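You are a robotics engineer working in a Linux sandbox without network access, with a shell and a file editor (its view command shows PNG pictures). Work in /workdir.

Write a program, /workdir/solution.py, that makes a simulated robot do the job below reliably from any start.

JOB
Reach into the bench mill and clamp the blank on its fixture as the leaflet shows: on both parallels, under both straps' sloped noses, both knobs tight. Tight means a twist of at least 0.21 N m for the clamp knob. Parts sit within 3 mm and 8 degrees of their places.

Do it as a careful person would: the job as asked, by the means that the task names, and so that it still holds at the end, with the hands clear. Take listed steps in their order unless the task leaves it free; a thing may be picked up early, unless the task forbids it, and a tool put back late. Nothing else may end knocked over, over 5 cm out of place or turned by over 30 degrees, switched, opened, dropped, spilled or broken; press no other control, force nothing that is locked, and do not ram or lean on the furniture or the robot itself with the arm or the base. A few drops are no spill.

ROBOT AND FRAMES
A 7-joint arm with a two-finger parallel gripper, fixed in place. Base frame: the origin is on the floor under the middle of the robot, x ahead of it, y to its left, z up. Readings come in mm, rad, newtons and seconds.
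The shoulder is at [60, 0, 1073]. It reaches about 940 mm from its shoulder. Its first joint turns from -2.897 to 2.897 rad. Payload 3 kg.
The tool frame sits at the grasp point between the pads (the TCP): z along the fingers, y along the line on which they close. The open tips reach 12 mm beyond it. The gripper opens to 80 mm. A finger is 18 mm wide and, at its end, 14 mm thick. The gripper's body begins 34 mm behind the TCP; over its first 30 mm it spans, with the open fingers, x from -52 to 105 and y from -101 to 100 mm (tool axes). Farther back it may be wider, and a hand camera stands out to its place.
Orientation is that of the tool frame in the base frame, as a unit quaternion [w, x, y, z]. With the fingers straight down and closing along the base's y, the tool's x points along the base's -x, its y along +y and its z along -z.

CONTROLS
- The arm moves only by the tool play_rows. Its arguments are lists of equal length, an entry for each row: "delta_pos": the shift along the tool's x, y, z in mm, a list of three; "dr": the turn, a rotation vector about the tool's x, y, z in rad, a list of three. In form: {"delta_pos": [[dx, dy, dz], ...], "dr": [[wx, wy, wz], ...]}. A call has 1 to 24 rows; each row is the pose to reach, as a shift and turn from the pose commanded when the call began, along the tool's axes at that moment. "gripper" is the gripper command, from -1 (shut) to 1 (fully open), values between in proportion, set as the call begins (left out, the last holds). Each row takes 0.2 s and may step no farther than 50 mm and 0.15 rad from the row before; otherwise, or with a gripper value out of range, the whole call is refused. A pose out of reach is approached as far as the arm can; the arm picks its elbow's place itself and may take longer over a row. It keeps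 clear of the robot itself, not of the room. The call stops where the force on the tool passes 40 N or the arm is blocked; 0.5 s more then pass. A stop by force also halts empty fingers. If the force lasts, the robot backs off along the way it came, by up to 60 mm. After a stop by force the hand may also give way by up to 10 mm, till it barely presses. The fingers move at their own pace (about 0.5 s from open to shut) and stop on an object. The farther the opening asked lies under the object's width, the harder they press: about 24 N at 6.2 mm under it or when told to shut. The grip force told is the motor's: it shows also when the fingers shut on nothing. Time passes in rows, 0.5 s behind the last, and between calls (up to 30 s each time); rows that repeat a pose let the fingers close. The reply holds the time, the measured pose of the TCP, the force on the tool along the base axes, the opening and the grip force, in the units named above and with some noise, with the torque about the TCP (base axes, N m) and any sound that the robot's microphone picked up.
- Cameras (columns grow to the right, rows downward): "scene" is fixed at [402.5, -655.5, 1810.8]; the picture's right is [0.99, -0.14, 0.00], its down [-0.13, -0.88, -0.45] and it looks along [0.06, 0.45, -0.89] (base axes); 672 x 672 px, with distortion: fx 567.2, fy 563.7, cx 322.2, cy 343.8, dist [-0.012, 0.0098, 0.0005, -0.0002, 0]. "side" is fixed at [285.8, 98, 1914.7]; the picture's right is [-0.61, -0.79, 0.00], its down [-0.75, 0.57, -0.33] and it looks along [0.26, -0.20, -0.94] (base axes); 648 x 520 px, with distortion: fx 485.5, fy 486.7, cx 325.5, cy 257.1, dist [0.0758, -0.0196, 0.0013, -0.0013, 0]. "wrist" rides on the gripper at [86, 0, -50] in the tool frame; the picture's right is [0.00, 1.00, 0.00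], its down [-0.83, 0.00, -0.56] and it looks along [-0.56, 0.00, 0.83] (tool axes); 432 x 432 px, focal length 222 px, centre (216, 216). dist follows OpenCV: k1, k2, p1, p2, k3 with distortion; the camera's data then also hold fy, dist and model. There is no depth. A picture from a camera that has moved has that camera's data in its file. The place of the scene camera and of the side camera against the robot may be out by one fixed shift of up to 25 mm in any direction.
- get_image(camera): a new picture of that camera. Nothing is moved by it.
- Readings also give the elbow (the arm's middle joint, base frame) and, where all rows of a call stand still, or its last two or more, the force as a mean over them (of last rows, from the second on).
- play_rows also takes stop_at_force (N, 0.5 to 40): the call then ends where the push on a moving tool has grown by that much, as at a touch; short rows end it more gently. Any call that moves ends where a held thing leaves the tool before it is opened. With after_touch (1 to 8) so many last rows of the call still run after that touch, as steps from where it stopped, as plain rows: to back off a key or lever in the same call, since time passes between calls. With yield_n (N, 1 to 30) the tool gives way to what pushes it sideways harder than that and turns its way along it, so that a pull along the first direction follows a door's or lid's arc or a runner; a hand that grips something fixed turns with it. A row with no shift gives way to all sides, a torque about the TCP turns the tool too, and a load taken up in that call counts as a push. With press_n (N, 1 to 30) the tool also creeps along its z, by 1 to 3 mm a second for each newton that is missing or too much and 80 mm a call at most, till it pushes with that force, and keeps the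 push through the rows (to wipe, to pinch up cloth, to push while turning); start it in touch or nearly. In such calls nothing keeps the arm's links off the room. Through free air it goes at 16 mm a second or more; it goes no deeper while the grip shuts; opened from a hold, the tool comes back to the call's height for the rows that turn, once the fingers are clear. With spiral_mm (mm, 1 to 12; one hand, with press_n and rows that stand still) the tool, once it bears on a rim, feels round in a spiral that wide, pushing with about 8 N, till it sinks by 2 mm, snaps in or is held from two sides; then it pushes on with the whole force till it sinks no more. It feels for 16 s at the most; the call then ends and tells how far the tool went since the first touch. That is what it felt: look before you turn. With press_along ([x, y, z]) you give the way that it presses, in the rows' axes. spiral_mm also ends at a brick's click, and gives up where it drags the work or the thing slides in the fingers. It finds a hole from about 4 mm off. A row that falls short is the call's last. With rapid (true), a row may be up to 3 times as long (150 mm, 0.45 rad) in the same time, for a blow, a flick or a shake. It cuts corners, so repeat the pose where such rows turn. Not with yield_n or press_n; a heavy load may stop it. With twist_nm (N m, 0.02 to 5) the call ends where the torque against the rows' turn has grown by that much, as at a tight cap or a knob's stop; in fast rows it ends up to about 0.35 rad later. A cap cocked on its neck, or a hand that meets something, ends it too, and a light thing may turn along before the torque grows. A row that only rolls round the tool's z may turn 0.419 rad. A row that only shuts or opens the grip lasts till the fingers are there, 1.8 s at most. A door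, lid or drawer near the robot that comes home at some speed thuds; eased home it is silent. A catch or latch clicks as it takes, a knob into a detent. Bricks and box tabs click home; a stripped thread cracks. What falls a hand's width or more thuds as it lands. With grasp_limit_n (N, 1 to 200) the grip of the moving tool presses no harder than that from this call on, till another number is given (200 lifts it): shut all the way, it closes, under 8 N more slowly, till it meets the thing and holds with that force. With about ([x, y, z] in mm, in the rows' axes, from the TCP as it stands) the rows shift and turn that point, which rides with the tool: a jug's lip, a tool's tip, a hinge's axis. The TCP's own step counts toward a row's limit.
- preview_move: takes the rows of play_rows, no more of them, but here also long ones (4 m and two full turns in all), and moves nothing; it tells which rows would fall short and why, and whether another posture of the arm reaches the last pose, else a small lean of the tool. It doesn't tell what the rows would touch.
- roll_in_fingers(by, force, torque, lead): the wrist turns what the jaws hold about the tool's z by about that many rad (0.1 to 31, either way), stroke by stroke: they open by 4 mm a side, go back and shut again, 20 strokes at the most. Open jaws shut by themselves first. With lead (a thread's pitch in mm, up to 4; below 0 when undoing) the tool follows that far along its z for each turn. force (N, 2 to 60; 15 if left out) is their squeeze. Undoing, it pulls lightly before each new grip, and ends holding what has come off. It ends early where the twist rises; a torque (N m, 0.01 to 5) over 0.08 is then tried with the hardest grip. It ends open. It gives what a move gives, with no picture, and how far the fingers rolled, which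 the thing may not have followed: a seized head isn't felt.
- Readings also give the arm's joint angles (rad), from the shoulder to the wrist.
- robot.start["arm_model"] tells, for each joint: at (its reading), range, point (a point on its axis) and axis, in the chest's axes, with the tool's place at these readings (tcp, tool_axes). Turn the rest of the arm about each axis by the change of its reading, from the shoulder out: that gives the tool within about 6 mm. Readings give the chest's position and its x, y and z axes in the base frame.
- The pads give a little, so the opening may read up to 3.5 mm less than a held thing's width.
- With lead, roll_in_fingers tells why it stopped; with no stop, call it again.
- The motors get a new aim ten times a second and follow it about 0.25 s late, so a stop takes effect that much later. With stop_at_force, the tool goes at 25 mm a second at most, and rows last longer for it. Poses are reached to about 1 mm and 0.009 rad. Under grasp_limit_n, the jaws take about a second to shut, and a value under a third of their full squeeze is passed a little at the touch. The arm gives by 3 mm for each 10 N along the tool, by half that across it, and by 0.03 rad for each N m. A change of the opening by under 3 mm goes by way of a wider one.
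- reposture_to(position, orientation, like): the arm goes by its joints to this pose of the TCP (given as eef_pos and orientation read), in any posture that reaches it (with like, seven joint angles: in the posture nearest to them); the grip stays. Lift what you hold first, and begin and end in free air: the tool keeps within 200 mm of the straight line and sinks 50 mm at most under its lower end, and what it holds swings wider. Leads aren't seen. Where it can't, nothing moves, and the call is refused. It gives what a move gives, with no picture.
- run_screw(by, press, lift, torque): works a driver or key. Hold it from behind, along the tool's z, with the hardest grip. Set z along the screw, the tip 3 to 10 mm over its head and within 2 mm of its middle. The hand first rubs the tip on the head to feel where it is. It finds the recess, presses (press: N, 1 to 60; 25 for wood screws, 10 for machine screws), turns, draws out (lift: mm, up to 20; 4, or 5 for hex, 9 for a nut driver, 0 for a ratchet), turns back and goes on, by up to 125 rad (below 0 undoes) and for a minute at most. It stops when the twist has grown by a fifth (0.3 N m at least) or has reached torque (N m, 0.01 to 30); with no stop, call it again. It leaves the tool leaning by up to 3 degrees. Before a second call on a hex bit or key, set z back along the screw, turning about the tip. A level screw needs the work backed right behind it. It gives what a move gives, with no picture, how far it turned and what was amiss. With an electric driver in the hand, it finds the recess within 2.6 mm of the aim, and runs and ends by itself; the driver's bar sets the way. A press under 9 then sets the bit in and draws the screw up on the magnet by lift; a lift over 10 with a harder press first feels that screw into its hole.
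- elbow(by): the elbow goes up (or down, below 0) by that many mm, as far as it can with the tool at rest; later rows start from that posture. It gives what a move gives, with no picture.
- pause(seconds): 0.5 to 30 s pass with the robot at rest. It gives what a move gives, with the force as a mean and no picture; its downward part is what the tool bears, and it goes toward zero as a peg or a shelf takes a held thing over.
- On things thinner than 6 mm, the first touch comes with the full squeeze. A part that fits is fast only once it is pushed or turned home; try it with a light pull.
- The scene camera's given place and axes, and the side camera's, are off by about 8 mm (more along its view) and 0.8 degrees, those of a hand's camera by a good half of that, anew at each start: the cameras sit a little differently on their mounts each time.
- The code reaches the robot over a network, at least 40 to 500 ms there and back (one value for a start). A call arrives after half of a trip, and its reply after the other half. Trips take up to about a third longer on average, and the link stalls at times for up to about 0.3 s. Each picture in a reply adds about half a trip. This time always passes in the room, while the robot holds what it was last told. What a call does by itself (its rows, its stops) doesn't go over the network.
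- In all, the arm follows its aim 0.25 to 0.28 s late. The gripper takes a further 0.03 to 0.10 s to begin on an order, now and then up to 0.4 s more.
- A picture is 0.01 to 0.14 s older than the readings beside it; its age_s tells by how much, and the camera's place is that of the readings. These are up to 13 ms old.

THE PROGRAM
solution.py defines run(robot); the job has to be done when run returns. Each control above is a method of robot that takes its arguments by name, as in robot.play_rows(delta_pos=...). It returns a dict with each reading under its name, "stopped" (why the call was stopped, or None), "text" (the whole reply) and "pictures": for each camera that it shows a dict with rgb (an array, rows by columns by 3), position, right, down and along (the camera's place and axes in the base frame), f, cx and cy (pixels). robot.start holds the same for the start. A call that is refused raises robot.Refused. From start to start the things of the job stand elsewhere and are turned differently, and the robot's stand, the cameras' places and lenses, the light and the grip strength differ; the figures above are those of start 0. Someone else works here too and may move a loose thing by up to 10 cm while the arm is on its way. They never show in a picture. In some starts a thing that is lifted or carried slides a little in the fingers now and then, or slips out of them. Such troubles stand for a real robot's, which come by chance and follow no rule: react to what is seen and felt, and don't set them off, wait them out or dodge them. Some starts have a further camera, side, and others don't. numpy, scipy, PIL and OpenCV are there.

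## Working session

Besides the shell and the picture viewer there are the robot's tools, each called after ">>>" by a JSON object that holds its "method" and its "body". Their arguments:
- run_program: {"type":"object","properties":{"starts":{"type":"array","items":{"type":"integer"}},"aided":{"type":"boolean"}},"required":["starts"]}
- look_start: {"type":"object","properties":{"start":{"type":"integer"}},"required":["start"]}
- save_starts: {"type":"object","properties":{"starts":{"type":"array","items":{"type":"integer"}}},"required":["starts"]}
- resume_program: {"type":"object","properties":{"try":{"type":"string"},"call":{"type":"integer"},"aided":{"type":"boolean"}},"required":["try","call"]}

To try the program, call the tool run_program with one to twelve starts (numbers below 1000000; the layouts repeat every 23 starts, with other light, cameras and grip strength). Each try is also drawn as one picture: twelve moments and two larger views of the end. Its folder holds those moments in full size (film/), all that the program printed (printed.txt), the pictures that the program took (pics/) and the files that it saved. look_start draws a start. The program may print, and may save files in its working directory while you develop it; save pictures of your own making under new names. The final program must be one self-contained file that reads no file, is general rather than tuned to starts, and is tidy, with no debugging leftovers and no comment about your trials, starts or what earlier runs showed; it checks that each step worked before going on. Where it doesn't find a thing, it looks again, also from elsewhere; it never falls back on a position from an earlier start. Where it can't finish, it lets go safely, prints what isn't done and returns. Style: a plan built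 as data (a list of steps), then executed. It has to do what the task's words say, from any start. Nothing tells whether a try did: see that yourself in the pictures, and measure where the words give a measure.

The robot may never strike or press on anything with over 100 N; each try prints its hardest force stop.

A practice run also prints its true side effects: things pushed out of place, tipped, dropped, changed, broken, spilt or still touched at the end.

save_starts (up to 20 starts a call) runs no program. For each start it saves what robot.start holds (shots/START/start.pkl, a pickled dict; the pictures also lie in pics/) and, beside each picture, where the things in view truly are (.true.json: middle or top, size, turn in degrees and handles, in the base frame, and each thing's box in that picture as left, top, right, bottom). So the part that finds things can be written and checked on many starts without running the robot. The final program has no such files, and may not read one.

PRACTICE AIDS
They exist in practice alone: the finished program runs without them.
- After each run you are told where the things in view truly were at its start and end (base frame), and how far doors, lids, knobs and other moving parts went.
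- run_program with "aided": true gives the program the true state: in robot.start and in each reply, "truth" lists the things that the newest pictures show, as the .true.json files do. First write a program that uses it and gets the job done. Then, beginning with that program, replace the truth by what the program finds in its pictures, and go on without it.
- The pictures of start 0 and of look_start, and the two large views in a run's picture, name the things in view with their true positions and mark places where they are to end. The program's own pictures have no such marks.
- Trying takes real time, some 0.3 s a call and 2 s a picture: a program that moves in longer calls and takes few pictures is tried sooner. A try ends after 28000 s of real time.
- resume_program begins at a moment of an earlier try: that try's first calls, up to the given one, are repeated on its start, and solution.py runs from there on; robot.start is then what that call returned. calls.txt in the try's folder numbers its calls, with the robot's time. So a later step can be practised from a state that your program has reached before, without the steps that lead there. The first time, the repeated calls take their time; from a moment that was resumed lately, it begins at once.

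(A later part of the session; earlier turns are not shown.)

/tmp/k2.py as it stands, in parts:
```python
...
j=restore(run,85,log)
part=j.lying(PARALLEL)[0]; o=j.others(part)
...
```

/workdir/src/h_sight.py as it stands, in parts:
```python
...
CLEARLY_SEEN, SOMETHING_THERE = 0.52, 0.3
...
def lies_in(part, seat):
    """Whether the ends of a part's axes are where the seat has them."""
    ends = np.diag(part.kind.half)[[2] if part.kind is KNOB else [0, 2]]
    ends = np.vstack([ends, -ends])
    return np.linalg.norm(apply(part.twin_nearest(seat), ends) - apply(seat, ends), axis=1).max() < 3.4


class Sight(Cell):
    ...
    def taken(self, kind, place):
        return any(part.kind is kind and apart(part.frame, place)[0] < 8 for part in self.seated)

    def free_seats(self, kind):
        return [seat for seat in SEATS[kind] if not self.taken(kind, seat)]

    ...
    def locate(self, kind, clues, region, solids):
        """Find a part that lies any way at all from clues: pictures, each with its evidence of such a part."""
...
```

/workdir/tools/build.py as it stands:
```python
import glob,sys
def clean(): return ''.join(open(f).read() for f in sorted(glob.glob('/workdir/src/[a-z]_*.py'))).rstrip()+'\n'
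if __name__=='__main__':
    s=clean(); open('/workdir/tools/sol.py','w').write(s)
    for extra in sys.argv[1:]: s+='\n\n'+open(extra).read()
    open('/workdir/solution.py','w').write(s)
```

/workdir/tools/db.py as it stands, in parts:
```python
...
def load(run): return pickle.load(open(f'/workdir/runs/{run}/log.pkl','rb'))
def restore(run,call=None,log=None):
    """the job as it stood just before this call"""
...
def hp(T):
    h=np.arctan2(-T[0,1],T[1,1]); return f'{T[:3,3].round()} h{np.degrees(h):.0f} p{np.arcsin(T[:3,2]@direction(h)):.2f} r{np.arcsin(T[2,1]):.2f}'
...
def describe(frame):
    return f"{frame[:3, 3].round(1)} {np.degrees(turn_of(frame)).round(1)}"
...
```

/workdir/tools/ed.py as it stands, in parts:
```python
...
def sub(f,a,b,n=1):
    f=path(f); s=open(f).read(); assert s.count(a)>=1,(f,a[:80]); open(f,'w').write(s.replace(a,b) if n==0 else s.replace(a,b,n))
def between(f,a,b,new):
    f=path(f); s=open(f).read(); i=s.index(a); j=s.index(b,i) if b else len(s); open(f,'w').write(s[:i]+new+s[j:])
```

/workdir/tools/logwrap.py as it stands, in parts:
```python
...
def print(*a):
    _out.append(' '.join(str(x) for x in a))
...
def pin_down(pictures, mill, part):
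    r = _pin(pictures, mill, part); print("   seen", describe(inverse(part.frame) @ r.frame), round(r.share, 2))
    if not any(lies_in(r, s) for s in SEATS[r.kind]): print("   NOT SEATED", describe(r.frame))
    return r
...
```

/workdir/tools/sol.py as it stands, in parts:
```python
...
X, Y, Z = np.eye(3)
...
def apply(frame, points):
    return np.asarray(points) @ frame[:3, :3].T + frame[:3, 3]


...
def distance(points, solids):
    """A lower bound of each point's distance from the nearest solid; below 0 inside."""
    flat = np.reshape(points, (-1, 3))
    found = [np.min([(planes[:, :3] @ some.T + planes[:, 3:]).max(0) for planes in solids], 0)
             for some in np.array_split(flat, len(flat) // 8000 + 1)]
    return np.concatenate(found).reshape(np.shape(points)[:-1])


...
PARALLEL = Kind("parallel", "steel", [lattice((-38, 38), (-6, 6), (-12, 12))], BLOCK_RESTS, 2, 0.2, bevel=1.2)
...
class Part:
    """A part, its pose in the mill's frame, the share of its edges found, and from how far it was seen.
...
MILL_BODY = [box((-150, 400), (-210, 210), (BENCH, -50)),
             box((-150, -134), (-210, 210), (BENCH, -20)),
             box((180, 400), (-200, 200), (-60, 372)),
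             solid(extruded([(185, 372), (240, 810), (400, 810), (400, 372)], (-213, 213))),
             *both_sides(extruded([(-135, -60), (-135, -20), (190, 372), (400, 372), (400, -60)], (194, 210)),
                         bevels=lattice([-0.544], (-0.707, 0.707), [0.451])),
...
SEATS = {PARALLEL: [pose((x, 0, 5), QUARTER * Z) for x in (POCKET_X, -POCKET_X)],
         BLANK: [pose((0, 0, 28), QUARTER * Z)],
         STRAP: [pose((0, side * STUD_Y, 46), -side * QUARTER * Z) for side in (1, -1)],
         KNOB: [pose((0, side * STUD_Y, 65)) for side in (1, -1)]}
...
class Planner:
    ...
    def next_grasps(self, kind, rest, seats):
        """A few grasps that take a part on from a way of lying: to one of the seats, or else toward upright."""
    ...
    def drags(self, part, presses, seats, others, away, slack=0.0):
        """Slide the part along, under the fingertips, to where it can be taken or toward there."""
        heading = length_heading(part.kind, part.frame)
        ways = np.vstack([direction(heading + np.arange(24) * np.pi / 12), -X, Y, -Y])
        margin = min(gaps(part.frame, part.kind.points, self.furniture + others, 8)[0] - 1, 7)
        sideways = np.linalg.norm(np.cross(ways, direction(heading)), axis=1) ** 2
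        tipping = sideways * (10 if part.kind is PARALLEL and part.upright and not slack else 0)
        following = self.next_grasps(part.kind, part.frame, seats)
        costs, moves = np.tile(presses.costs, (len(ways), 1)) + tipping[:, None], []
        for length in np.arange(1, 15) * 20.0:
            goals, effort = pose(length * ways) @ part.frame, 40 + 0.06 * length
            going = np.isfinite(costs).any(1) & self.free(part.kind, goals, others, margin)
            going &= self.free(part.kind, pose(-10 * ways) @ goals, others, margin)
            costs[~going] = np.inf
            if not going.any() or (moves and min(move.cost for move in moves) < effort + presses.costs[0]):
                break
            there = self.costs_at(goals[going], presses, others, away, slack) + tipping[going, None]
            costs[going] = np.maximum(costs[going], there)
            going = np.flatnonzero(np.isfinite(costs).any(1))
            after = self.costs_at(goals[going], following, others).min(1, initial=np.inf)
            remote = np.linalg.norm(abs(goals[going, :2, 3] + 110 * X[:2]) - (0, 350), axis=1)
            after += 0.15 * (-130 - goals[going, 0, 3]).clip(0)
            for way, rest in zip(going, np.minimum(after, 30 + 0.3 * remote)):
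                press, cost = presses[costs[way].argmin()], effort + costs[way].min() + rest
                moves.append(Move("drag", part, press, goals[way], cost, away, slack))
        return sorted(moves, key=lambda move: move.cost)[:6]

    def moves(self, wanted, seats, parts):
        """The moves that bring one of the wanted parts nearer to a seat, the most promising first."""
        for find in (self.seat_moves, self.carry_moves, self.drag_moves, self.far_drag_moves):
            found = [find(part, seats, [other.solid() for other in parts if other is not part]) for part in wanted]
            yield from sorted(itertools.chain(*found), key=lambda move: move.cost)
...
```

```bash
cd /workdir && export OMP_NUM_THREADS=1 && cat > /tmp/e.py <<'EOF'
from ed import *
between('h_sight','        part = pin_down([*near, *far], self.mill, part, (2, 5), 300)','    def locate(self, kind','''        found = pin_down([*near, *far], self.mill, part, (2, 5), 300)
        if far and found.share <= CLEARLY_SEEN:
            found = pin_down([*near, *far], self.mill, part, (12,), 1000)
        seats = [seat for seat in self.free_seats(part.kind) if may_be_seated and lies_in(found, seat)]
        if found.share > CLEARLY_SEEN and not self.taken(part.kind, found.frame):
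            (self.seated if seats else self.loose).append(found)

''')
EOF
cat tools/ed.py; PYTHONPATH=$PYTHONPATH:tools python3 /tmp/e.py && python3 tools/build.py tools/logwrap.py && sed -n '/def inspect/,/def search_mill/p' src/h_sight.py
cat > /tmp/t2.py <<'EOF'
from db import *
import time
cases,M=pickle.load(open('/tmp/cases.pkl','rb'))
log=load('038_start1000'); j=restore('038_start1000',60,log); del log
pp,fr=cases[2]
p=pin_down(pp,M,Part(PARALLEL,fr),(12,),1000); print(describe(p.frame),round(p.share,2))
j.loose=[p]; j.seated=[Part(PARALLEL,SEATS[PARALLEL][0])]
t=time.time()
for i,m in zip(range(5),j.moves([p],j.free_seats(PARALLEL),j.loose+j.seated)): print(m.way,hp(m.tool),describe(m.goal),round(m.cost),m.slack,time.time()-t)
print(distance(apply(p.frame,p.kind.corners),MILL_BODY).round())
EOF
cd tools && PYTHONPATH=$PYTHONPATH:. timeout 500 python3 /tmp/t2.py; sed -n 1,60p ../src/c_mill.py
```

```text
def path(f): return '/workdir/'+(f if '.' in f else f'src/{f}.py')
def sub(f,a,b,n=1):
    f=path(f); s=open(f).read(); assert s.count(a)>=1,(f,a[:80]); open(f,'w').write(s.replace(a,b) if n==0 else s.replace(a,b,n))
def between(f,a,b,new):
    f=path(f); s=open(f).read(); i=s.index(a); j=s.index(b,i) if b else len(s); open(f,'w').write(s[:i]+new+s[j:])
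    def inspect(self, part, near, far=(), may_be_seated=True):
        """Look at a part from near, from two sides. Note it as seated, as lying where it is seen, or not at all."""
        near = self.close_looks(part, near, 2)
        if not near:
            return
        found = pin_down([*near, *far], self.mill, part, (2, 5), 300)
        if far and found.share <= CLEARLY_SEEN:
            found = pin_down([*near, *far], self.mill, part, (12,), 1000)
        seats = [seat for seat in self.free_seats(part.kind) if may_be_seated and lies_in(found, seat)]
        if found.share > CLEARLY_SEEN and not self.taken(part.kind, found.frame):
            (self.seated if seats else self.loose).append(found)

    def locate(self, kind, clues, region, solids):
        """Find a part that lies any way at all from clues: pictures, each with its evidence of such a part."""
        for picture, evidence in clues:
            for part in self.loose + self.seated:
                if part.kind.colour == kind.colour or kind.colour == "steel":
                    corners = apply(self.mill @ part.frame, 1.15 * part.kind.corners)
                    outline = filled(picture.project(corners), evidence.shape)
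                    evidence[(cv2.dilate(outline, np.ones((9, 9))) > 0) & (evidence > 0)] = 0
        part, pictures = find_fallen(clues, self.mill, kind, region, solids)
        if part is not None and distance(part.centre, [box(*zip(*region))]) < 15:
            self.inspect(part, [], pictures[:2], kind is not KNOB)

    def search_mill(self, kind):
[166.  -84.6 -20.8] [ 38.3  97.6 103.3] 0.63
drag [148. -62.  -1.] h0 p0.42 r0.04 [ 166.  -104.6  -20.8] [ 38.3  97.6 103.3] 185 0 7.8974597454071045
drag [148. -62.  -1.] h0 p0.42 r0.04 [ 166.3 -104.6  -20.8] [ 38.3  97.6 103.3] 185 0 7.897718191146851
drag [ 156. -116.   28.] h1 p0.59 r-0.61 [146.  -84.8 -20.8] [ 38.3  97.6 103.3] 187 0 7.897925615310669
drag [ 156. -116.   28.] h1 p0.59 r-0.61 [146.  -84.6 -20.8] [ 38.3  97.6 103.3] 188 0 7.898124933242798
drag [ 156. -116.   28.] h1 p0.59 r-0.61 [160.6 -65.3 -20.8] [ 38.3  97.6 103.3] 190 0 7.898316860198975
[ -5. -22.  -5. -21.  21.  23.  33.  33.]
# -------------------------------------------------------------------------------------------------- finding the fixture

HOUSING = solid(extruded([(-150, -90), (-150, -20), (-134, -20), (190, 372), (400, 372), (400, -90)], (-210, 210)))
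AROUND_MILL = np.vstack([lattice(range(-190, 200, 55), [-330, -245, 245, 330], [BENCH]),
                         lattice([-195, -165], range(-200, 201, 50), [BENCH])])
NOT_BENCH = np.vstack([lattice(range(-130, 390, 100), [-200, 200], [-90]),
                       lattice([-135], range(-200, 201, 50), [-90, -45]),
                       lattice([-250], range(-400, 401, 100), [BENCH]),
                       [[x, y, 1.2 * x + 128] for x in (-80, 0, 80, 160) for y in (-200, 200)]])
DARK_IN_MILL = np.vstack([lattice([-140], range(-200, 201, 50), [-40]),
                          lattice([-110, 110, 170], [-160, -45, 45, 160], [-55])])


def spread_out(places, points):
    """The points of the mill's frame in the base frame, for each place (x, y, z, yaw) of the mill."""
    cos, sin = np.cos(places[:, 3:]), np.sin(places[:, 3:])
    x, y, z = points.T
    return np.stack([cos * x - sin * y, sin * x + cos * y, z + 0 * cos], -1) + places[:, None, :3]


def mill_scorer(picture):
    """A function that rates places of the mill: green bench around it, none on it, and dark within."""
    green, bright = picture.greenness > 0.11, picture.grey
    level = np.median(bright[green]) if green.any() else 120
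    green &= bright > 0.35 * level
    green, dark = (cv2.GaussianBlur(mask.astype(np.float32), (0, 0), 4)
                   for mask in (green, (bright < 0.72 * level) & ~green))

    def look(places, points, image):
        pixels = picture.project(spread_out(places, points))
        inside = picture.holds(pixels, 0)
        pixels = np.where(inside[..., None], pixels + 0.5, 0).astype(int)
        return image[pixels[..., 1], pixels[..., 0]], inside

    def score(places):
        offset = picture.eye() - places[:, :3]
        cos, sin = np.cos(places[:, 3]), np.sin(places[:, 3])
        eyes = np.c_[cos * offset[:, 0] + sin * offset[:, 1], cos * offset[:, 1] - sin * offset[:, 0], offset[:, 2]]
        value, inside = look(places, AROUND_MILL, green)
        total = ((1.3 * value - 0.3) * (inside & ~behind(eyes, AROUND_MILL, HOUSING))).sum(1)
        value, inside = look(places, NOT_BENCH, green)
        total -= 2 * (value * inside).sum(1)
        value, inside = look(places, DARK_IN_MILL, dark)
        return total + ((1.3 * value - 0.3) * inside).sum(1)

    return score


def rough_mill_place(pictures):
    """The mill's place (x, y, z, yaw) to a few cm, or None where no place stands out."""
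    scorers = [mill_scorer(picture) for picture in pictures]

    def score(places):
        return np.concatenate([sum(scorer(some) for scorer in scorers)
                               for some in np.array_split(places, len(places) // 2000 + 1)])

    places = lattice(range(-600, 1000, 30), range(-990, 1000, 30), [BENCH_HEIGHT - BENCH],
                     np.radians(range(-70, 71, 5)))
    places = places[abs(np.hypot(places[:, 0], places[:, 1]) - 690) < 310]
    places[:, 3] += np.arctan2(places[:, 1], places[:, 0])
```

```bash
cd /workdir && export OMP_NUM_THREADS=1 && cat > /tmp/e.py <<'EOF'
from ed import *
sub('f_plan','''abs(goals[going, :2, 3] + 110 * X[:2]) - (0, 350), axis=1)''','''abs(goals[going, :2, 3] + 110 * X[:2]) - handy, axis=1)''')
sub('f_plan','''        following = self.next_grasps(part.kind, part.frame, seats)
        costs, moves''','''        following, handy = self.next_grasps(part.kind, part.frame, seats), (0, 0 if part.in_mill else 350)
        costs, moves''')
EOF
PYTHONPATH=$PYTHONPATH:tools python3 /tmp/e.py && python3 tools/build.py tools/logwrap.py && cd tools && PYTHONPATH=$PYTHONPATH:. timeout 500 python3 /tmp/t2.py; grep -n -E '.{121,}' ../src/*.py
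```

```text
[166.  -84.6 -20.8] [ 38.3  97.6 103.3] 0.63
drag [ 156. -116.   28.] h1 p0.59 r-0.61 [160.6 -65.3 -20.8] [ 38.3  97.6 103.3] 156 0 8.493216037750244
drag [ 156. -116.   28.] h1 p0.59 r-0.61 [165.8 -64.6 -20.8] [ 38.3  97.6 103.3] 158 0 8.493464469909668
drag [ 156. -116.   28.] h1 p0.59 r-0.61 [165.6 -44.6 -20.8] [ 38.3  97.6 103.3] 158 0 8.493673086166382
drag [ 156. -116.   28.] h1 p0.59 r-0.61 [146.  -84.8 -20.8] [ 38.3  97.6 103.3] 158 0 8.493867635726929
drag [ 156. -116.   28.] h1 p0.59 r-0.61 [166.  -64.6 -20.8] [ 38.3  97.6 103.3] 158 0 8.494052648544312
[ -5. -22.  -5. -21.  21.  23.  33.  33.]
```

>>> {"method": "run_program", "body": {"starts": [159,160,161,162,163,164,165,167,168,170,171,172], "aided": true}}

```text
start 159: the program crashed; ended at 122 s after 81 calls; force stops 0; side effects: none; picture: runs/040_start159/film.png
truly, at the start (base frame, mm): short blank middle [688.0, 28.0, 751.0], turned 161.0 degrees; short parallel middle [856.0, 71.0, 752.0], turned 121.0 degrees; clamp strap middle [256.0, -466.0, 747.0], turned 120.0 degrees; short parallel middle [754.0, 59.0, 752.0], turned 130.0 degrees; clamp strap middle [269.0, -326.0, 747.0], turned -63.0 degrees; clamp knob middle [477.0, -553.0, 752.0], turned 158.0 degrees; clamp knob middle [330.0, -299.0, 752.0], turned 119.0 degrees
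truly, at the end (base frame, mm): short blank middle [688.0, 28.0, 751.0], turned 161.0 degrees; short parallel middle [595.0, -175.0, 853.0], turned 96.0 degrees; clamp strap middle [256.0, -466.0, 747.0], turned 120.0 degrees; short parallel middle [754.0, 59.0, 752.0], turned 130.0 degrees; clamp strap middle [269.0, -326.0, 747.0], turned -63.0 degrees; clamp knob middle [477.0, -553.0, 752.0], turned 158.0 degrees; clamp knob middle [330.0, -299.0, 752.0], turned 119.0 degrees
   rough [-25.8  47.6  12.4] [  1.2   0.7 -38.5]
Traceback (most recent call last):
  File "solution.py", line 2070, in run
    _run(robot)
    ~~~~^^^^^^^
  File "solution.py", line 2026, in run
    action(job, *arguments)
    ~~~~~~^^^^^^^^^^^^^^^^^
  File "solution.py", line 1982, in install
    self.search(kind)
    ~~~~~~~~~~~^^^^^^
  File "solution.py", line 1727, in search
    place(kind)
    ~~~~~^^^^^^
  File "solution.py", line 1703, in search_mill
    self.locate(kind, clues, INSIDE_MILL, MILL_BODY[:2] + MILL_BODY[4:6] + FIXTURE_BODY[:2])
    ~~~~~~~~~~~^^^^^^^^^^^^^^^^^^^^^^^^^^^^^^^^^^^^^^^^^^^^^^^^^^^^^^^^^^^^^^^^^^^^^^^^^^^^^
  File "solution.py", line 1691, in locate
    self.inspect(part, [], pictures[:2], kind is not KNOB)
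    ~~~~~~~~~~~~^^^^^^^^^^^^^^^^^^^^^^^^^^^^^^^^^^^^^^^^^^
  File "solution.py", line 1674, in inspect
    found = pin_down([*near, *far], self.mill, part, (2, 5), 300)
TypeError: pin_down() takes 3 positional arguments but 5 were given

start 160: the program crashed; ended at 141 s after 65 calls; force stops 0; side effects: none; picture: runs/040_start160/film.png
truly, at the start (base frame, mm): short blank middle [863.0, 351.0, 751.0], turned 40.0 degrees; clamp strap middle [218.0, -314.0, 747.0], turned -29.0 degrees; clamp strap middle [527.0, -339.0, 747.0], turned -45.0 degrees; clamp knob middle [398.0, -84.0, 752.0], turned 110.0 degrees; clamp knob middle [617.0, -437.0, 752.0], turned 136.0 degrees
truly, at the end (base frame, mm): short blank middle [863.0, 351.0, 751.0], turned 40.0 degrees; short parallel middle [663.0, -96.0, 845.0], turned 45.0 degrees; clamp strap middle [218.0, -314.0, 747.0], turned -29.0 degrees; clamp strap middle [527.0, -339.0, 747.0], turned -45.0 degrees; clamp knob middle [398.0, -84.0, 752.0], turned 110.0 degrees; clamp knob middle [617.0, -437.0, 752.0], turned 136.0 degrees
   #59 play_rows stopped in row 3: it sank and bears again, or is held from two sides ['the tool went since the first touch: [0.0, 0.2, -6.6]']
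Traceback (most recent call last):
  File "solution.py", line 2070, in run
    _run(robot)
    ~~~~^^^^^^^
  File "solution.py", line 2026, in run
    action(job, *arguments)
    ~~~~~~^^^^^^^^^^^^^^^^^
  File "solution.py", line 1992, in install
    self.attempt(move)
    ~~~~~~~~~~~~^^^^^^
  File "solution.py", line 2085, in _att
    try: _attempt(self, move)
         ~~~~~~~~^^^^^^^^^^^^
  File "solution.py", line 1971, in attempt
    getattr(self, move.way)(move)
    ~~~~~~~~~~~~~~~~~~~~~~~^^^^^^
  File "solution.py", line 1965, in seat
    self.inspect(part, [self.arm.look()], may_be_seated=fast)
    ~~~~~~~~~~~~^^^^^^^^^^^^^^^^^^^^^^^^^^^^^^^^^^^^^^^^^^^^^
  File "solution.py", line 1674, in inspect
    found = pin_down([*near, *far], self.mill, part, (2, 5), 300)
TypeError: pin_down() takes 3 positional arguments but 5 were given

start 161: the program crashed; ended at 145 s after 79 calls; force stops 0; side effects: none; picture: runs/040_start161/film.png
truly, at the start (base frame, mm): short blank middle [879.0, 141.0, 751.0], turned 82.0 degrees; short parallel middle [767.0, 29.0, 752.0], turned 105.0 degrees; clamp strap middle [473.0, -425.0, 747.0], turned -67.0 degrees; short parallel middle [852.0, -26.0, 752.0], turned -50.0 degrees; clamp strap middle [294.0, -351.0, 747.0], turned -55.0 degrees; clamp knob middle [533.0, -505.0, 752.0], turned -101.0 degrees; clamp knob middle [523.0, -603.0, 752.0], turned -39.0 degrees
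truly, at the end (base frame, mm): short blank middle [879.0, 141.0, 751.0], turned 82.0 degrees; short parallel middle [663.0, -238.0, 845.0], turned 45.0 degrees; clamp strap middle [473.0, -425.0, 747.0], turned -67.0 degrees; short parallel middle [852.0, -26.0, 752.0], turned -50.0 degrees; clamp strap middle [294.0, -351.0, 747.0], turned -55.0 degrees; clamp knob middle [533.0, -505.0, 752.0], turned -101.0 degrees; clamp knob middle [523.0, -603.0, 752.0], turned -39.0 degrees
   #73 play_rows stopped in row 3: it sank and bears again, or is held from two sides ['the tool went since the first touch: [-1.4, -0.4, -7.4]']
Traceback (most recent call last):
  File "solution.py", line 2070, in run
    _run(robot)
    ~~~~^^^^^^^
  File "solution.py", line 2026, in run
    action(job, *arguments)
    ~~~~~~^^^^^^^^^^^^^^^^^
  File "solution.py", line 1992, in install
    self.attempt(move)
    ~~~~~~~~~~~~^^^^^^
  File "solution.py", line 2085, in _att
    try: _attempt(self, move)
         ~~~~~~~~^^^^^^^^^^^^
  File "solution.py", line 1971, in attempt
    getattr(self, move.way)(move)
    ~~~~~~~~~~~~~~~~~~~~~~~^^^^^^
  File "solution.py", line 1965, in seat
    self.inspect(part, [self.arm.look()], may_be_seated=fast)
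    ~~~~~~~~~~~~^^^^^^^^^^^^^^^^^^^^^^^^^^^^^^^^^^^^^^^^^^^^^
  File "solution.py", line 1674, in inspect
    found = pin_down([*near, *far], self.mill, part, (2, 5), 300)
TypeError: pin_down() takes 3 positional arguments but 5 were given

start 162: the program crashed; ended at 137 s after 80 calls; force stops 0; side effects: none; picture: runs/040_start162/film.png
truly, at the start (base frame, mm): short blank middle [365.0, 699.0, 751.0], turned -86.0 degrees; short parallel middle [359.0, 518.0, 752.0], turned 93.0 degrees; clamp strap middle [473.0, 83.0, 747.0], turned -152.0 degrees; short parallel middle [485.0, 667.0, 752.0], turned 61.0 degrees; clamp strap middle [555.0, 147.0, 747.0], turned -149.0 degrees; clamp knob middle [631.0, -19.0, 752.0], turned -152.0 degrees; clamp knob middle [640.0, 91.0, 752.0], turned 105.0 degrees
truly, at the end (base frame, mm): short blank middle [365.0, 699.0, 751.0], turned -86.0 degrees; short parallel middle [537.0, 401.0, 845.0], turned 90.0 degrees; clamp strap middle [473.0, 83.0, 747.0], turned -152.0 degrees; short parallel middle [485.0, 667.0, 752.0], turned 61.0 degrees; clamp strap middle [555.0, 147.0, 747.0], turned -149.0 degrees; clamp knob middle [631.0, -19.0, 752.0], turned -152.0 degrees; clamp knob middle [640.0, 91.0, 752.0], turned 105.0 degrees
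   #74 play_rows stopped in row 3: it sank and bears again, or is held from two sides ['the tool went since the first touch: [-0.7, 0.3, -6.2]']
Traceback (most recent call last):
  File "solution.py", line 2070, in run
    _run(robot)
    ~~~~^^^^^^^
  File "solution.py", line 2026, in run
    action(job, *arguments)
    ~~~~~~^^^^^^^^^^^^^^^^^
  File "solution.py", line 1992, in install
    self.attempt(move)
    ~~~~~~~~~~~~^^^^^^
  File "solution.py", line 2085, in _att
    try: _attempt(self, move)
         ~~~~~~~~^^^^^^^^^^^^
  File "solution.py", line 1971, in attempt
    getattr(self, move.way)(move)
    ~~~~~~~~~~~~~~~~~~~~~~~^^^^^^
  File "solution.py", line 1965, in seat
    self.inspect(part, [self.arm.look()], may_be_seated=fast)
    ~~~~~~~~~~~~^^^^^^^^^^^^^^^^^^^^^^^^^^^^^^^^^^^^^^^^^^^^^
  File "solution.py", line 1674, in inspect
    found = pin_down([*near, *far], self.mill, part, (2, 5), 300)
TypeError: pin_down() takes 3 positional arguments but 5 were given

start 163: the program crashed; ended at 93 s after 57 calls; force stops 0; side effects: none; picture: runs/040_start163/film.png
truly, at the start (base frame, mm): short blank middle [405.0, 693.0, 751.0], turned -43.0 degrees; short parallel middle [420.0, 598.0, 752.0], turned 151.0 degrees; clamp strap middle [357.0, 23.0, 747.0], turned -42.0 degrees; short parallel middle [296.0, 669.0, 752.0], turned 141.0 degrees; clamp strap middle [483.0, 91.0, 747.0], turned 178.0 degrees; clamp knob middle [323.0, 88.0, 752.0], turned 6.0 degrees; clamp knob middle [429.0, -128.0, 752.0], turned -27.0 degrees
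truly, at the end (base frame, mm): short blank middle [405.0, 693.0, 751.0], turned -43.0 degrees; short parallel middle [420.0, 598.0, 752.0], turned 151.0 degrees; clamp strap middle [357.0, 23.0, 747.0], turned -42.0 degrees; short parallel middle [487.0, 350.0, 845.0], turned 90.0 degrees; clamp strap middle [483.0, 91.0, 747.0], turned 178.0 degrees; clamp knob middle [323.0, 88.0, 752.0], turned 6.0 degrees; clamp knob middle [429.0, -128.0, 752.0], turned -27.0 degrees
   lowered [ 0.1 -0.3  0. ] [ 0.1 -0.3 -0.1] [-0.3, -0.6, -2.1]
Traceback (most recent call last):
  File "solution.py", line 2070, in run
    _run(robot)
    ~~~~^^^^^^^
  File "solution.py", line 2026, in run
    action(job, *arguments)
    ~~~~~~^^^^^^^^^^^^^^^^^
  File "solution.py", line 1992, in install
    self.attempt(move)
    ~~~~~~~~~~~~^^^^^^
  File "solution.py", line 2085, in _att
    try: _attempt(self, move)
         ~~~~~~~~^^^^^^^^^^^^
  File "solution.py", line 1971, in attempt
    getattr(self, move.way)(move)
    ~~~~~~~~~~~~~~~~~~~~~~~^^^^^^
  File "solution.py", line 1965, in seat
    self.inspect(part, [self.arm.look()], may_be_seated=fast)
    ~~~~~~~~~~~~^^^^^^^^^^^^^^^^^^^^^^^^^^^^^^^^^^^^^^^^^^^^^
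  File "solution.py", line 1674, in inspect
    found = pin_down([*near, *far], self.mill, part, (2, 5), 300)
TypeError: pin_down() takes 3 positional arguments but 5 were given

start 164: the program crashed; ended at 103 s after 58 calls; force stops 0; side effects: none; picture: runs/040_start164/film.png
truly, at the start (base frame, mm): short blank middle [512.0, 699.0, 751.0], turned 18.0 degrees; short parallel middle [575.0, 497.0, 752.0], turned -116.0 degrees; clamp strap middle [669.0, -26.0, 747.0], turned 77.0 degrees; short parallel middle [437.0, 599.0, 752.0], turned -60.0 degrees; clamp strap middle [518.0, -45.0, 747.0], turned -2.0 degrees; clamp knob middle [409.0, -64.0, 752.0], turned 47.0 degrees; clamp knob middle [411.0, 15.0, 752.0], turned -75.0 degrees
truly, at the end (base frame, mm): short blank middle [512.0, 699.0, 751.0], turned 18.0 degrees; short parallel middle [575.0, 497.0, 752.0], turned -116.0 degrees; clamp strap middle [669.0, -26.0, 747.0], turned 77.0 degrees; short parallel middle [587.0, 250.0, 845.0], turned -90.0 degrees; clamp strap middle [518.0, -45.0, 747.0], turned -2.0 degrees; clamp knob middle [409.0, -64.0, 752.0], turned 47.0 degrees; clamp knob middle [411.0, 15.0, 752.0], turned -75.0 degrees
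   lowered [-0.6  0.   0.3] [-0.1 -0.   0.2] [-1.3, -1.3, 0.7]
Traceback (most recent call last):
  File "solution.py", line 2070, in run
    _run(robot)
    ~~~~^^^^^^^
  File "solution.py", line 2026, in run
    action(job, *arguments)
    ~~~~~~^^^^^^^^^^^^^^^^^
  File "solution.py", line 1992, in install
    self.attempt(move)
    ~~~~~~~~~~~~^^^^^^
  File "solution.py", line 2085, in _att
    try: _attempt(self, move)
         ~~~~~~~~^^^^^^^^^^^^
  File "solution.py", line 1971, in attempt
    getattr(self, move.way)(move)
    ~~~~~~~~~~~~~~~~~~~~~~~^^^^^^
  File "solution.py", line 1965, in seat
    self.inspect(part, [self.arm.look()], may_be_seated=fast)
    ~~~~~~~~~~~~^^^^^^^^^^^^^^^^^^^^^^^^^^^^^^^^^^^^^^^^^^^^^
  File "solution.py", line 1674, in inspect
    found = pin_down([*near, *far], self.mill, part, (2, 5), 300)
TypeError: pin_down() takes 3 positional arguments but 5 were given

start 165: the program crashed; ended at 142 s after 81 calls; force stops 0; side effects: none; picture: runs/040_start165/film.png
truly, at the start (base frame, mm): short blank middle [594.0, -192.0, 751.0], turned 130.0 degrees; short parallel middle [766.0, -357.0, 752.0], turned 133.0 degrees; clamp strap middle [65.0, -691.0, 747.0], turned 39.0 degrees; short parallel middle [478.0, -239.0, 752.0], turned -145.0 degrees; clamp strap middle [244.0, -771.0, 747.0], turned 146.0 degrees; clamp knob middle [176.0, -581.0, 752.0], turned 24.0 degrees; clamp knob middle [144.0, -778.0, 752.0], turned 34.0 degrees
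truly, at the end (base frame, mm): short blank middle [594.0, -192.0, 751.0], turned 130.0 degrees; short parallel middle [485.0, -486.0, 845.0], turned -135.0 degrees; clamp strap middle [65.0, -691.0, 747.0], turned 39.0 degrees; short parallel middle [478.0, -239.0, 752.0], turned -145.0 degrees; clamp knob middle [176.0, -581.0, 752.0], turned 24.0 degrees; clamp knob middle [144.0, -778.0, 752.0], turned 34.0 degrees
   lowered [-0.2 -0.1 -0. ] [0.  0.2 0.2] [-0.1, -0.3, -2.7]
Traceback (most recent call last):
  File "solution.py", line 2070, in run
    _run(robot)
    ~~~~^^^^^^^
  File "solution.py", line 2026, in run
    action(job, *arguments)
    ~~~~~~^^^^^^^^^^^^^^^^^
  File "solution.py", line 1992, in install
    self.attempt(move)
    ~~~~~~~~~~~~^^^^^^
  File "solution.py", line 2085, in _att
    try: _attempt(self, move)
         ~~~~~~~~^^^^^^^^^^^^
  File "solution.py", line 1971, in attempt
    getattr(self, move.way)(move)
    ~~~~~~~~~~~~~~~~~~~~~~~^^^^^^
  File "solution.py", line 1965, in seat
    self.inspect(part, [self.arm.look()], may_be_seated=fast)
    ~~~~~~~~~~~~^^^^^^^^^^^^^^^^^^^^^^^^^^^^^^^^^^^^^^^^^^^^^
  File "solution.py", line 1674, in inspect
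    found = pin_down([*near, *far], self.mill, part, (2, 5), 300)
TypeError: pin_down() takes 3 positional arguments but 5 were given

start 167: the program crashed; ended at 109 s after 59 calls; force stops 0; side effects: none; picture: runs/040_start167/film.png
truly, at the start (base frame, mm): short blank middle [835.0, -420.0, 751.0], turned 110.0 degrees; short parallel middle [714.0, -521.0, 752.0], turned 81.0 degrees; clamp strap middle [71.0, -385.0, 747.0], turned 168.0 degrees; short parallel middle [684.0, -344.0, 752.0], turned -171.0 degrees; clamp strap middle [162.0, -649.0, 747.0], turned 145.0 degrees; clamp knob middle [-22.0, -663.0, 752.0], turned 22.0 degrees; clamp knob middle [128.0, -523.0, 752.0], turned -28.0 degrees
truly, at the end (base frame, mm): short blank middle [835.0, -420.0, 751.0], turned 110.0 degrees; short parallel middle [714.0, -521.0, 752.0], turned 81.0 degrees; clamp strap middle [71.0, -385.0, 747.0], turned 168.0 degrees; short parallel middle [400.0, -537.0, 845.0], turned 180.0 degrees; clamp strap middle [162.0, -649.0, 747.0], turned 145.0 degrees; clamp knob middle [-22.0, -663.0, 752.0], turned 22.0 degrees; clamp knob middle [128.0, -523.0, 752.0], turned -28.0 degrees
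   lowered [ 0.2  0.2 -0.1] [-0.1 -0.3 -0.1] [0.4, 0.7, 0.1]
Traceback (most recent call last):
  File "solution.py", line 2070, in run
    _run(robot)
    ~~~~^^^^^^^
  File "solution.py", line 2026, in run
    action(job, *arguments)
    ~~~~~~^^^^^^^^^^^^^^^^^
  File "solution.py", line 1992, in install
    self.attempt(move)
    ~~~~~~~~~~~~^^^^^^
  File "solution.py", line 2085, in _att
    try: _attempt(self, move)
         ~~~~~~~~^^^^^^^^^^^^
  File "solution.py", line 1971, in attempt
    getattr(self, move.way)(move)
    ~~~~~~~~~~~~~~~~~~~~~~~^^^^^^
  File "solution.py", line 1965, in seat
    self.inspect(part, [self.arm.look()], may_be_seated=fast)
    ~~~~~~~~~~~~^^^^^^^^^^^^^^^^^^^^^^^^^^^^^^^^^^^^^^^^^^^^^
  File "solution.py", line 1674, in inspect
    found = pin_down([*near, *far], self.mill, part, (2, 5), 300)
TypeError: pin_down() takes 3 positional arguments but 5 were given

start 168: the program crashed; ended at 162 s after 81 calls; force stops 0; side effects: none; picture: runs/040_start168/film.png
truly, at the start (base frame, mm): short blank middle [556.0, 720.0, 751.0], turned -19.0 degrees; short parallel middle [482.0, 521.0, 752.0], turned 52.0 degrees; clamp strap middle [395.0, 148.0, 747.0], turned 82.0 degrees; short parallel middle [630.0, 501.0, 752.0], turned 7.0 degrees; clamp strap middle [547.0, -126.0, 747.0], turned -76.0 degrees; clamp knob middle [462.0, -72.0, 752.0], turned -12.0 degrees; clamp knob middle [628.0, -10.0, 752.0], turned -66.0 degrees
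truly, at the end (base frame, mm): short blank middle [556.0, 720.0, 751.0], turned -19.0 degrees; short parallel middle [587.0, 250.0, 845.0], turned 89.0 degrees; clamp strap middle [395.0, 148.0, 747.0], turned 82.0 degrees; short parallel middle [630.0, 501.0, 752.0], turned 7.0 degrees; clamp strap middle [547.0, -126.0, 747.0], turned -76.0 degrees; clamp knob middle [462.0, -72.0, 752.0], turned -12.0 degrees
   #75 play_rows  ['the tool went since the first touch: [-0.6, -0.7, -0.2]']
Traceback (most recent call last):
  File "solution.py", line 2070, in run
    _run(robot)
    ~~~~^^^^^^^
  File "solution.py", line 2026, in run
    action(job, *arguments)
    ~~~~~~^^^^^^^^^^^^^^^^^
  File "solution.py", line 1992, in install
    self.attempt(move)
    ~~~~~~~~~~~~^^^^^^
  File "solution.py", line 2085, in _att
    try: _attempt(self, move)
         ~~~~~~~~^^^^^^^^^^^^
  File "solution.py", line 1971, in attempt
    getattr(self, move.way)(move)
    ~~~~~~~~~~~~~~~~~~~~~~~^^^^^^
  File "solution.py", line 1965, in seat
    self.inspect(part, [self.arm.look()], may_be_seated=fast)
    ~~~~~~~~~~~~^^^^^^^^^^^^^^^^^^^^^^^^^^^^^^^^^^^^^^^^^^^^^
  File "solution.py", line 1674, in inspect
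    found = pin_down([*near, *far], self.mill, part, (2, 5), 300)
TypeError: pin_down() takes 3 positional arguments but 5 were given

start 170: the program crashed; ended at 109 s after 57 calls; force stops 0; side effects: none; picture: runs/040_start170/film.png
truly, at the start (base frame, mm): short blank middle [193.0, 843.0, 751.0], turned 58.0 degrees; short parallel middle [390.0, 751.0, 752.0], turned 37.0 degrees; clamp strap middle [740.0, 273.0, 747.0], turned 64.0 degrees; short parallel middle [259.0, 751.0, 752.0], turned -145.0 degrees; clamp strap middle [366.0, 419.0, 747.0], turned 137.0 degrees; clamp knob middle [644.0, 189.0, 752.0], turned 11.0 degrees; clamp knob middle [719.0, 201.0, 752.0], turned -40.0 degrees
truly, at the end (base frame, mm): short blank middle [193.0, 843.0, 751.0], turned 58.0 degrees; short parallel middle [390.0, 751.0, 752.0], turned 37.0 degrees; clamp strap middle [740.0, 273.0, 747.0], turned 64.0 degrees; short parallel middle [521.0, 522.0, 845.0], turned 135.0 degrees; clamp strap middle [366.0, 419.0, 747.0], turned 137.0 degrees; clamp knob middle [644.0, 189.0, 752.0], turned 11.0 degrees; clamp knob middle [719.0, 201.0, 752.0], turned -40.0 degrees
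   lowered [ 0.6  0.5 -0.7] [-0.1 -0.2  0. ] [0.6, 0.2, 0.7]
Traceback (most recent call last):
  File "solution.py", line 2070, in run
    _run(robot)
    ~~~~^^^^^^^
  File "solution.py", line 2026, in run
    action(job, *arguments)
    ~~~~~~^^^^^^^^^^^^^^^^^
  File "solution.py", line 1992, in install
    self.attempt(move)
    ~~~~~~~~~~~~^^^^^^
  File "solution.py", line 2085, in _att
    try: _attempt(self, move)
         ~~~~~~~~^^^^^^^^^^^^
  File "solution.py", line 1971, in attempt
    getattr(self, move.way)(move)
    ~~~~~~~~~~~~~~~~~~~~~~~^^^^^^
  File "solution.py", line 1965, in seat
    self.inspect(part, [self.arm.look()], may_be_seated=fast)
    ~~~~~~~~~~~~^^^^^^^^^^^^^^^^^^^^^^^^^^^^^^^^^^^^^^^^^^^^^
  File "solution.py", line 1674, in inspect
    found = pin_down([*near, *far], self.mill, part, (2, 5), 300)
TypeError: pin_down() takes 3 positional arguments but 5 were given

start 171: the program crashed; ended at 107 s after 58 calls; force stops 0; side effects: none; picture: runs/040_start171/film.png
truly, at the start (base frame, mm): short blank middle [-10.0, 787.0, 751.0], turned -12.0 degrees; short parallel middle [-90.0, 675.0, 752.0], turned 14.0 degrees; clamp strap middle [530.0, 274.0, 747.0], turned 120.0 degrees; short parallel middle [89.0, 677.0, 752.0], turned 99.0 degrees; clamp strap middle [682.0, 285.0, 747.0], turned 56.0 degrees; clamp knob middle [471.0, 101.0, 752.0], turned 146.0 degrees; clamp knob middle [451.0, 247.0, 752.0], turned 116.0 degrees
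truly, at the end (base frame, mm): short blank middle [-10.0, 787.0, 751.0], turned -12.0 degrees; short parallel middle [309.0, 521.0, 845.0], turned -45.0 degrees; clamp strap middle [530.0, 274.0, 747.0], turned 120.0 degrees; short parallel middle [89.0, 677.0, 752.0], turned 99.0 degrees; clamp strap middle [682.0, 285.0, 747.0], turned 56.0 degrees; clamp knob middle [471.0, 101.0, 752.0], turned 146.0 degrees; clamp knob middle [451.0, 247.0, 752.0], turned 116.0 degrees
   lowered [ 0.3  0.4 -0.1] [-0.2  0.1  0. ] [1.2, -0.3, -2.3]
Traceback (most recent call last):
  File "solution.py", line 2070, in run
    _run(robot)
    ~~~~^^^^^^^
  File "solution.py", line 2026, in run
    action(job, *arguments)
    ~~~~~~^^^^^^^^^^^^^^^^^
  File "solution.py", line 1992, in install
    self.attempt(move)
    ~~~~~~~~~~~~^^^^^^
  File "solution.py", line 2085, in _att
    try: _attempt(self, move)
         ~~~~~~~~^^^^^^^^^^^^
  File "solution.py", line 1971, in attempt
    getattr(self, move.way)(move)
    ~~~~~~~~~~~~~~~~~~~~~~~^^^^^^
  File "solution.py", line 1965, in seat
    self.inspect(part, [self.arm.look()], may_be_seated=fast)
    ~~~~~~~~~~~~^^^^^^^^^^^^^^^^^^^^^^^^^^^^^^^^^^^^^^^^^^^^^
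  File "solution.py", line 1674, in inspect
    found = pin_down([*near, *far], self.mill, part, (2, 5), 300)
TypeError: pin_down() takes 3 positional arguments but 5 were given

start 172: the program crashed; ended at 94 s after 57 calls; force stops 0; side effects: none; picture: runs/040_start172/film.png
truly, at the start (base frame, mm): short blank middle [938.0, -42.0, 751.0], turned -81.0 degrees; short parallel middle [850.0, 4.0, 752.0], turned 6.0 degrees; clamp strap middle [358.0, -365.0, 747.0], turned -61.0 degrees; short parallel middle [877.0, -174.0, 752.0], turned -52.0 degrees; clamp strap middle [305.0, -557.0, 747.0], turned -171.0 degrees; clamp knob middle [423.0, -474.0, 752.0], turned -18.0 degrees; clamp knob middle [535.0, -558.0, 752.0], turned -142.0 degrees
truly, at the end (base frame, mm): short blank middle [938.0, -42.0, 751.0], turned -81.0 degrees; short parallel middle [662.0, -309.0, 845.0], turned 45.0 degrees; clamp strap middle [358.0, -365.0, 747.0], turned -61.0 degrees; short parallel middle [877.0, -174.0, 752.0], turned -52.0 degrees; clamp strap middle [305.0, -557.0, 747.0], turned -171.0 degrees; clamp knob middle [423.0, -474.0, 752.0], turned -18.0 degrees
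   lowered [0.1 0.  0.1] [-0.1 -0.   0.1] [-0.6, 1.0, -1.0]
Traceback (most recent call last):
  File "solution.py", line 2070, in run
    _run(robot)
    ~~~~^^^^^^^
  File "solution.py", line 2026, in run
    action(job, *arguments)
    ~~~~~~^^^^^^^^^^^^^^^^^
  File "solution.py", line 1992, in install
    self.attempt(move)
    ~~~~~~~~~~~~^^^^^^
  File "solution.py", line 2085, in _att
    try: _attempt(self, move)
         ~~~~~~~~^^^^^^^^^^^^
  File "solution.py", line 1971, in attempt
    getattr(self, move.way)(move)
    ~~~~~~~~~~~~~~~~~~~~~~~^^^^^^
  File "solution.py", line 1965, in seat
    self.inspect(part, [self.arm.look()], may_be_seated=fast)
    ~~~~~~~~~~~~^^^^^^^^^^^^^^^^^^^^^^^^^^^^^^^^^^^^^^^^^^^^^
  File "solution.py", line 1674, in inspect
    found = pin_down([*near, *far], self.mill, part, (2, 5), 300)
TypeError: pin_down() takes 3 positional arguments but 5 were given
```

```bash
cd /workdir && cat tools/logwrap.py
```

```text
import pickle as _pickle
_out = []
_print = print
def print(*a):
    _out.append(' '.join(str(x) for x in a))
np.set_printoptions(suppress=True, linewidth=200)
_jobs, _states = [], {}
_init = Job.__init__
def _new(self, robot):
    _init(self, robot); _jobs.append(self)
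Job.__init__ = _new
def _snap(i):
    for j in _jobs[:1]:
        P = lambda ps: [(KINDS.index(p.kind), p.frame.copy(), p.share, p.range) for p in ps]
        _states[i] = dict(mill=j.mill, leaflet=j.leaflet, load=j.load, loose=P(j.loose), seated=P(j.seated), mount=j.arm.mount.copy(), line=len(_out))
class _Logged:
    def __init__(self, robot):
        self._r = robot; self.start = robot.start; self.Refused = robot.Refused; self.log = [('start', {}, robot.start)]
    def __getattr__(self, name):
        f = getattr(self._r, name)
        def call(**kw):
            _snap(len(self.log))
            try:
                r = f(**kw)
            except self.Refused as e:
                print('   REFUSED', name, e); self.log.append((name, kw, e.args)); raise
            self.log.append((name, kw, r))
            extra = [l for l in r['text'].split('\n') if not l.startswith('stopped in row') and l.split(':')[0] not in ('stops so far','stopped',"joints allow a turn about the tool's z of",'truth','t','eef_pos','orientation','wrist_force','ft_torque','width','grasp_force','joint angles','elbow','chest position','chest axes','taken','mean force')]
            if extra or (r['stopped'] and 'as much as was asked' not in r['stopped']): print('   #%d' % (len(self.log) - 1), name, (r['stopped'] or '').replace('the force on the tool changed by as much as was asked','touch').split(';')[0], extra or '')
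            return r
        return call
_run = run
def run(robot):
    robot = _Logged(robot)
    try:
        _run(robot)
    finally:
        open('out.txt', 'w').write('\n'.join(_out) + '\n'); _print(_out[-1][:150])
        _snap(len(robot.log)); _pickle.dump(_states, open('states.pkl', 'wb'))
        _pickle.dump(robot.log, open('log.pkl', 'wb'))
def describe(frame):
    return f"{frame[:3, 3].round(1)} {np.degrees(turn_of(frame)).round(1)}"
def _wrap(owner, name, after):
    f = getattr(owner, name)
    def g(*a, **k):
        r = f(*a, **k); after(r, *a, **k); return r
    setattr(owner, name, g)
_attempt = Job.attempt
def _att(self, move):
    print(move.way, move.part.kind.name, move.part.centre.round(), move.goal[:3, 3].round(), round(move.cost), "w", move.grasp.widths, "t", self.arm.reply["t"])
    try: _attempt(self, move)
    except Lost:
        print("   LOST", move.part.kind.name, "at", self.hand[:3, 3].round()); raise
Job.attempt = _att
_wrap(Job, 'find_again', lambda r, s, p: print("   not there") if r is None else print("   refined", describe(inverse(p.frame) @ r.frame), round(r.share, 2)))
_wrap(Job, 'take', lambda r, s, m: print("   gripped", r, s.arm.opening, s.arm.reply["grasp_force"]))
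_wrap(Job, 'lower', lambda r, s, goal, *a: print("   lowered", describe(inverse(goal) @ s.hand @ s.held), s.arm.reply["wrist_force"]))
_wrap(Job, 'start_thread', lambda r, s, seat: print("   started", s.hand[:3, 3].round(1)))
_pin = pin_down
def pin_down(pictures, mill, part):
    r = _pin(pictures, mill, part); print("   seen", describe(inverse(part.frame) @ r.frame), round(r.share, 2))
    if not any(lies_in(r, s) for s in SEATS[r.kind]): print("   NOT SEATED", describe(r.frame))
    return r
_ff = find_fallen
def find_fallen(*a):
    r = _ff(*a); print("   rough", None if r[0] is None else describe(r[0].frame)); return r
```

```bash
cd /workdir && sed -i 's/^def pin_down(pictures, mill, part):/def pin_down(pictures, mill, part, *more):/; s/_pin(pictures, mill, part)/_pin(pictures, mill, part, *more)/' tools/logwrap.py && python3 tools/build.py tools/logwrap.py && grep -n '_pin' tools/logwrap.py; rm -rf runs/040_*; df -h /workdir | tail -1
```

```text
59:_pin = pin_down
61:    r = _pin(pictures, mill, part, *more); print("   seen", describe(inverse(part.frame) @ r.frame), round(r.share, 2))
/dev/vda        252G   11G   72G  13% /
```

>>> {"method": "run_program", "body": {"starts": [159], "aided": true}}

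```text
start 159: the program ran to its end; ended at 805 s after 360 calls; force stops 0; side effects: none; picture: runs/041_start159/film.png
truly, at the start (base frame, mm): short blank middle [688.0, 28.0, 751.0], turned 161.0 degrees; short parallel middle [856.0, 71.0, 752.0], turned 121.0 degrees; clamp strap middle [256.0, -466.0, 747.0], turned 120.0 degrees; short parallel middle [754.0, 59.0, 752.0], turned 130.0 degrees; clamp strap middle [269.0, -326.0, 747.0], turned -63.0 degrees; clamp knob middle [477.0, -553.0, 752.0], turned 158.0 degrees; clamp knob middle [330.0, -299.0, 752.0], turned 119.0 degrees
truly, at the end (base frame, mm): short blank middle [580.0, -227.0, 868.0], turned -135.0 degrees; short parallel middle [593.0, -238.0, 845.0], turned 45.0 degrees; clamp strap middle [624.0, -183.0, 886.0], turned 45.0 degrees; short parallel middle [568.0, -214.0, 845.0], turned 44.0 degrees; clamp strap middle [536.0, -270.0, 886.0], turned -135.0 degrees; clamp knob middle [536.0, -270.0, 905.0], turned -6.0 degrees; clamp knob middle [624.0, -182.0, 905.0], turned -10.0 degrees
done: the hand clear
```

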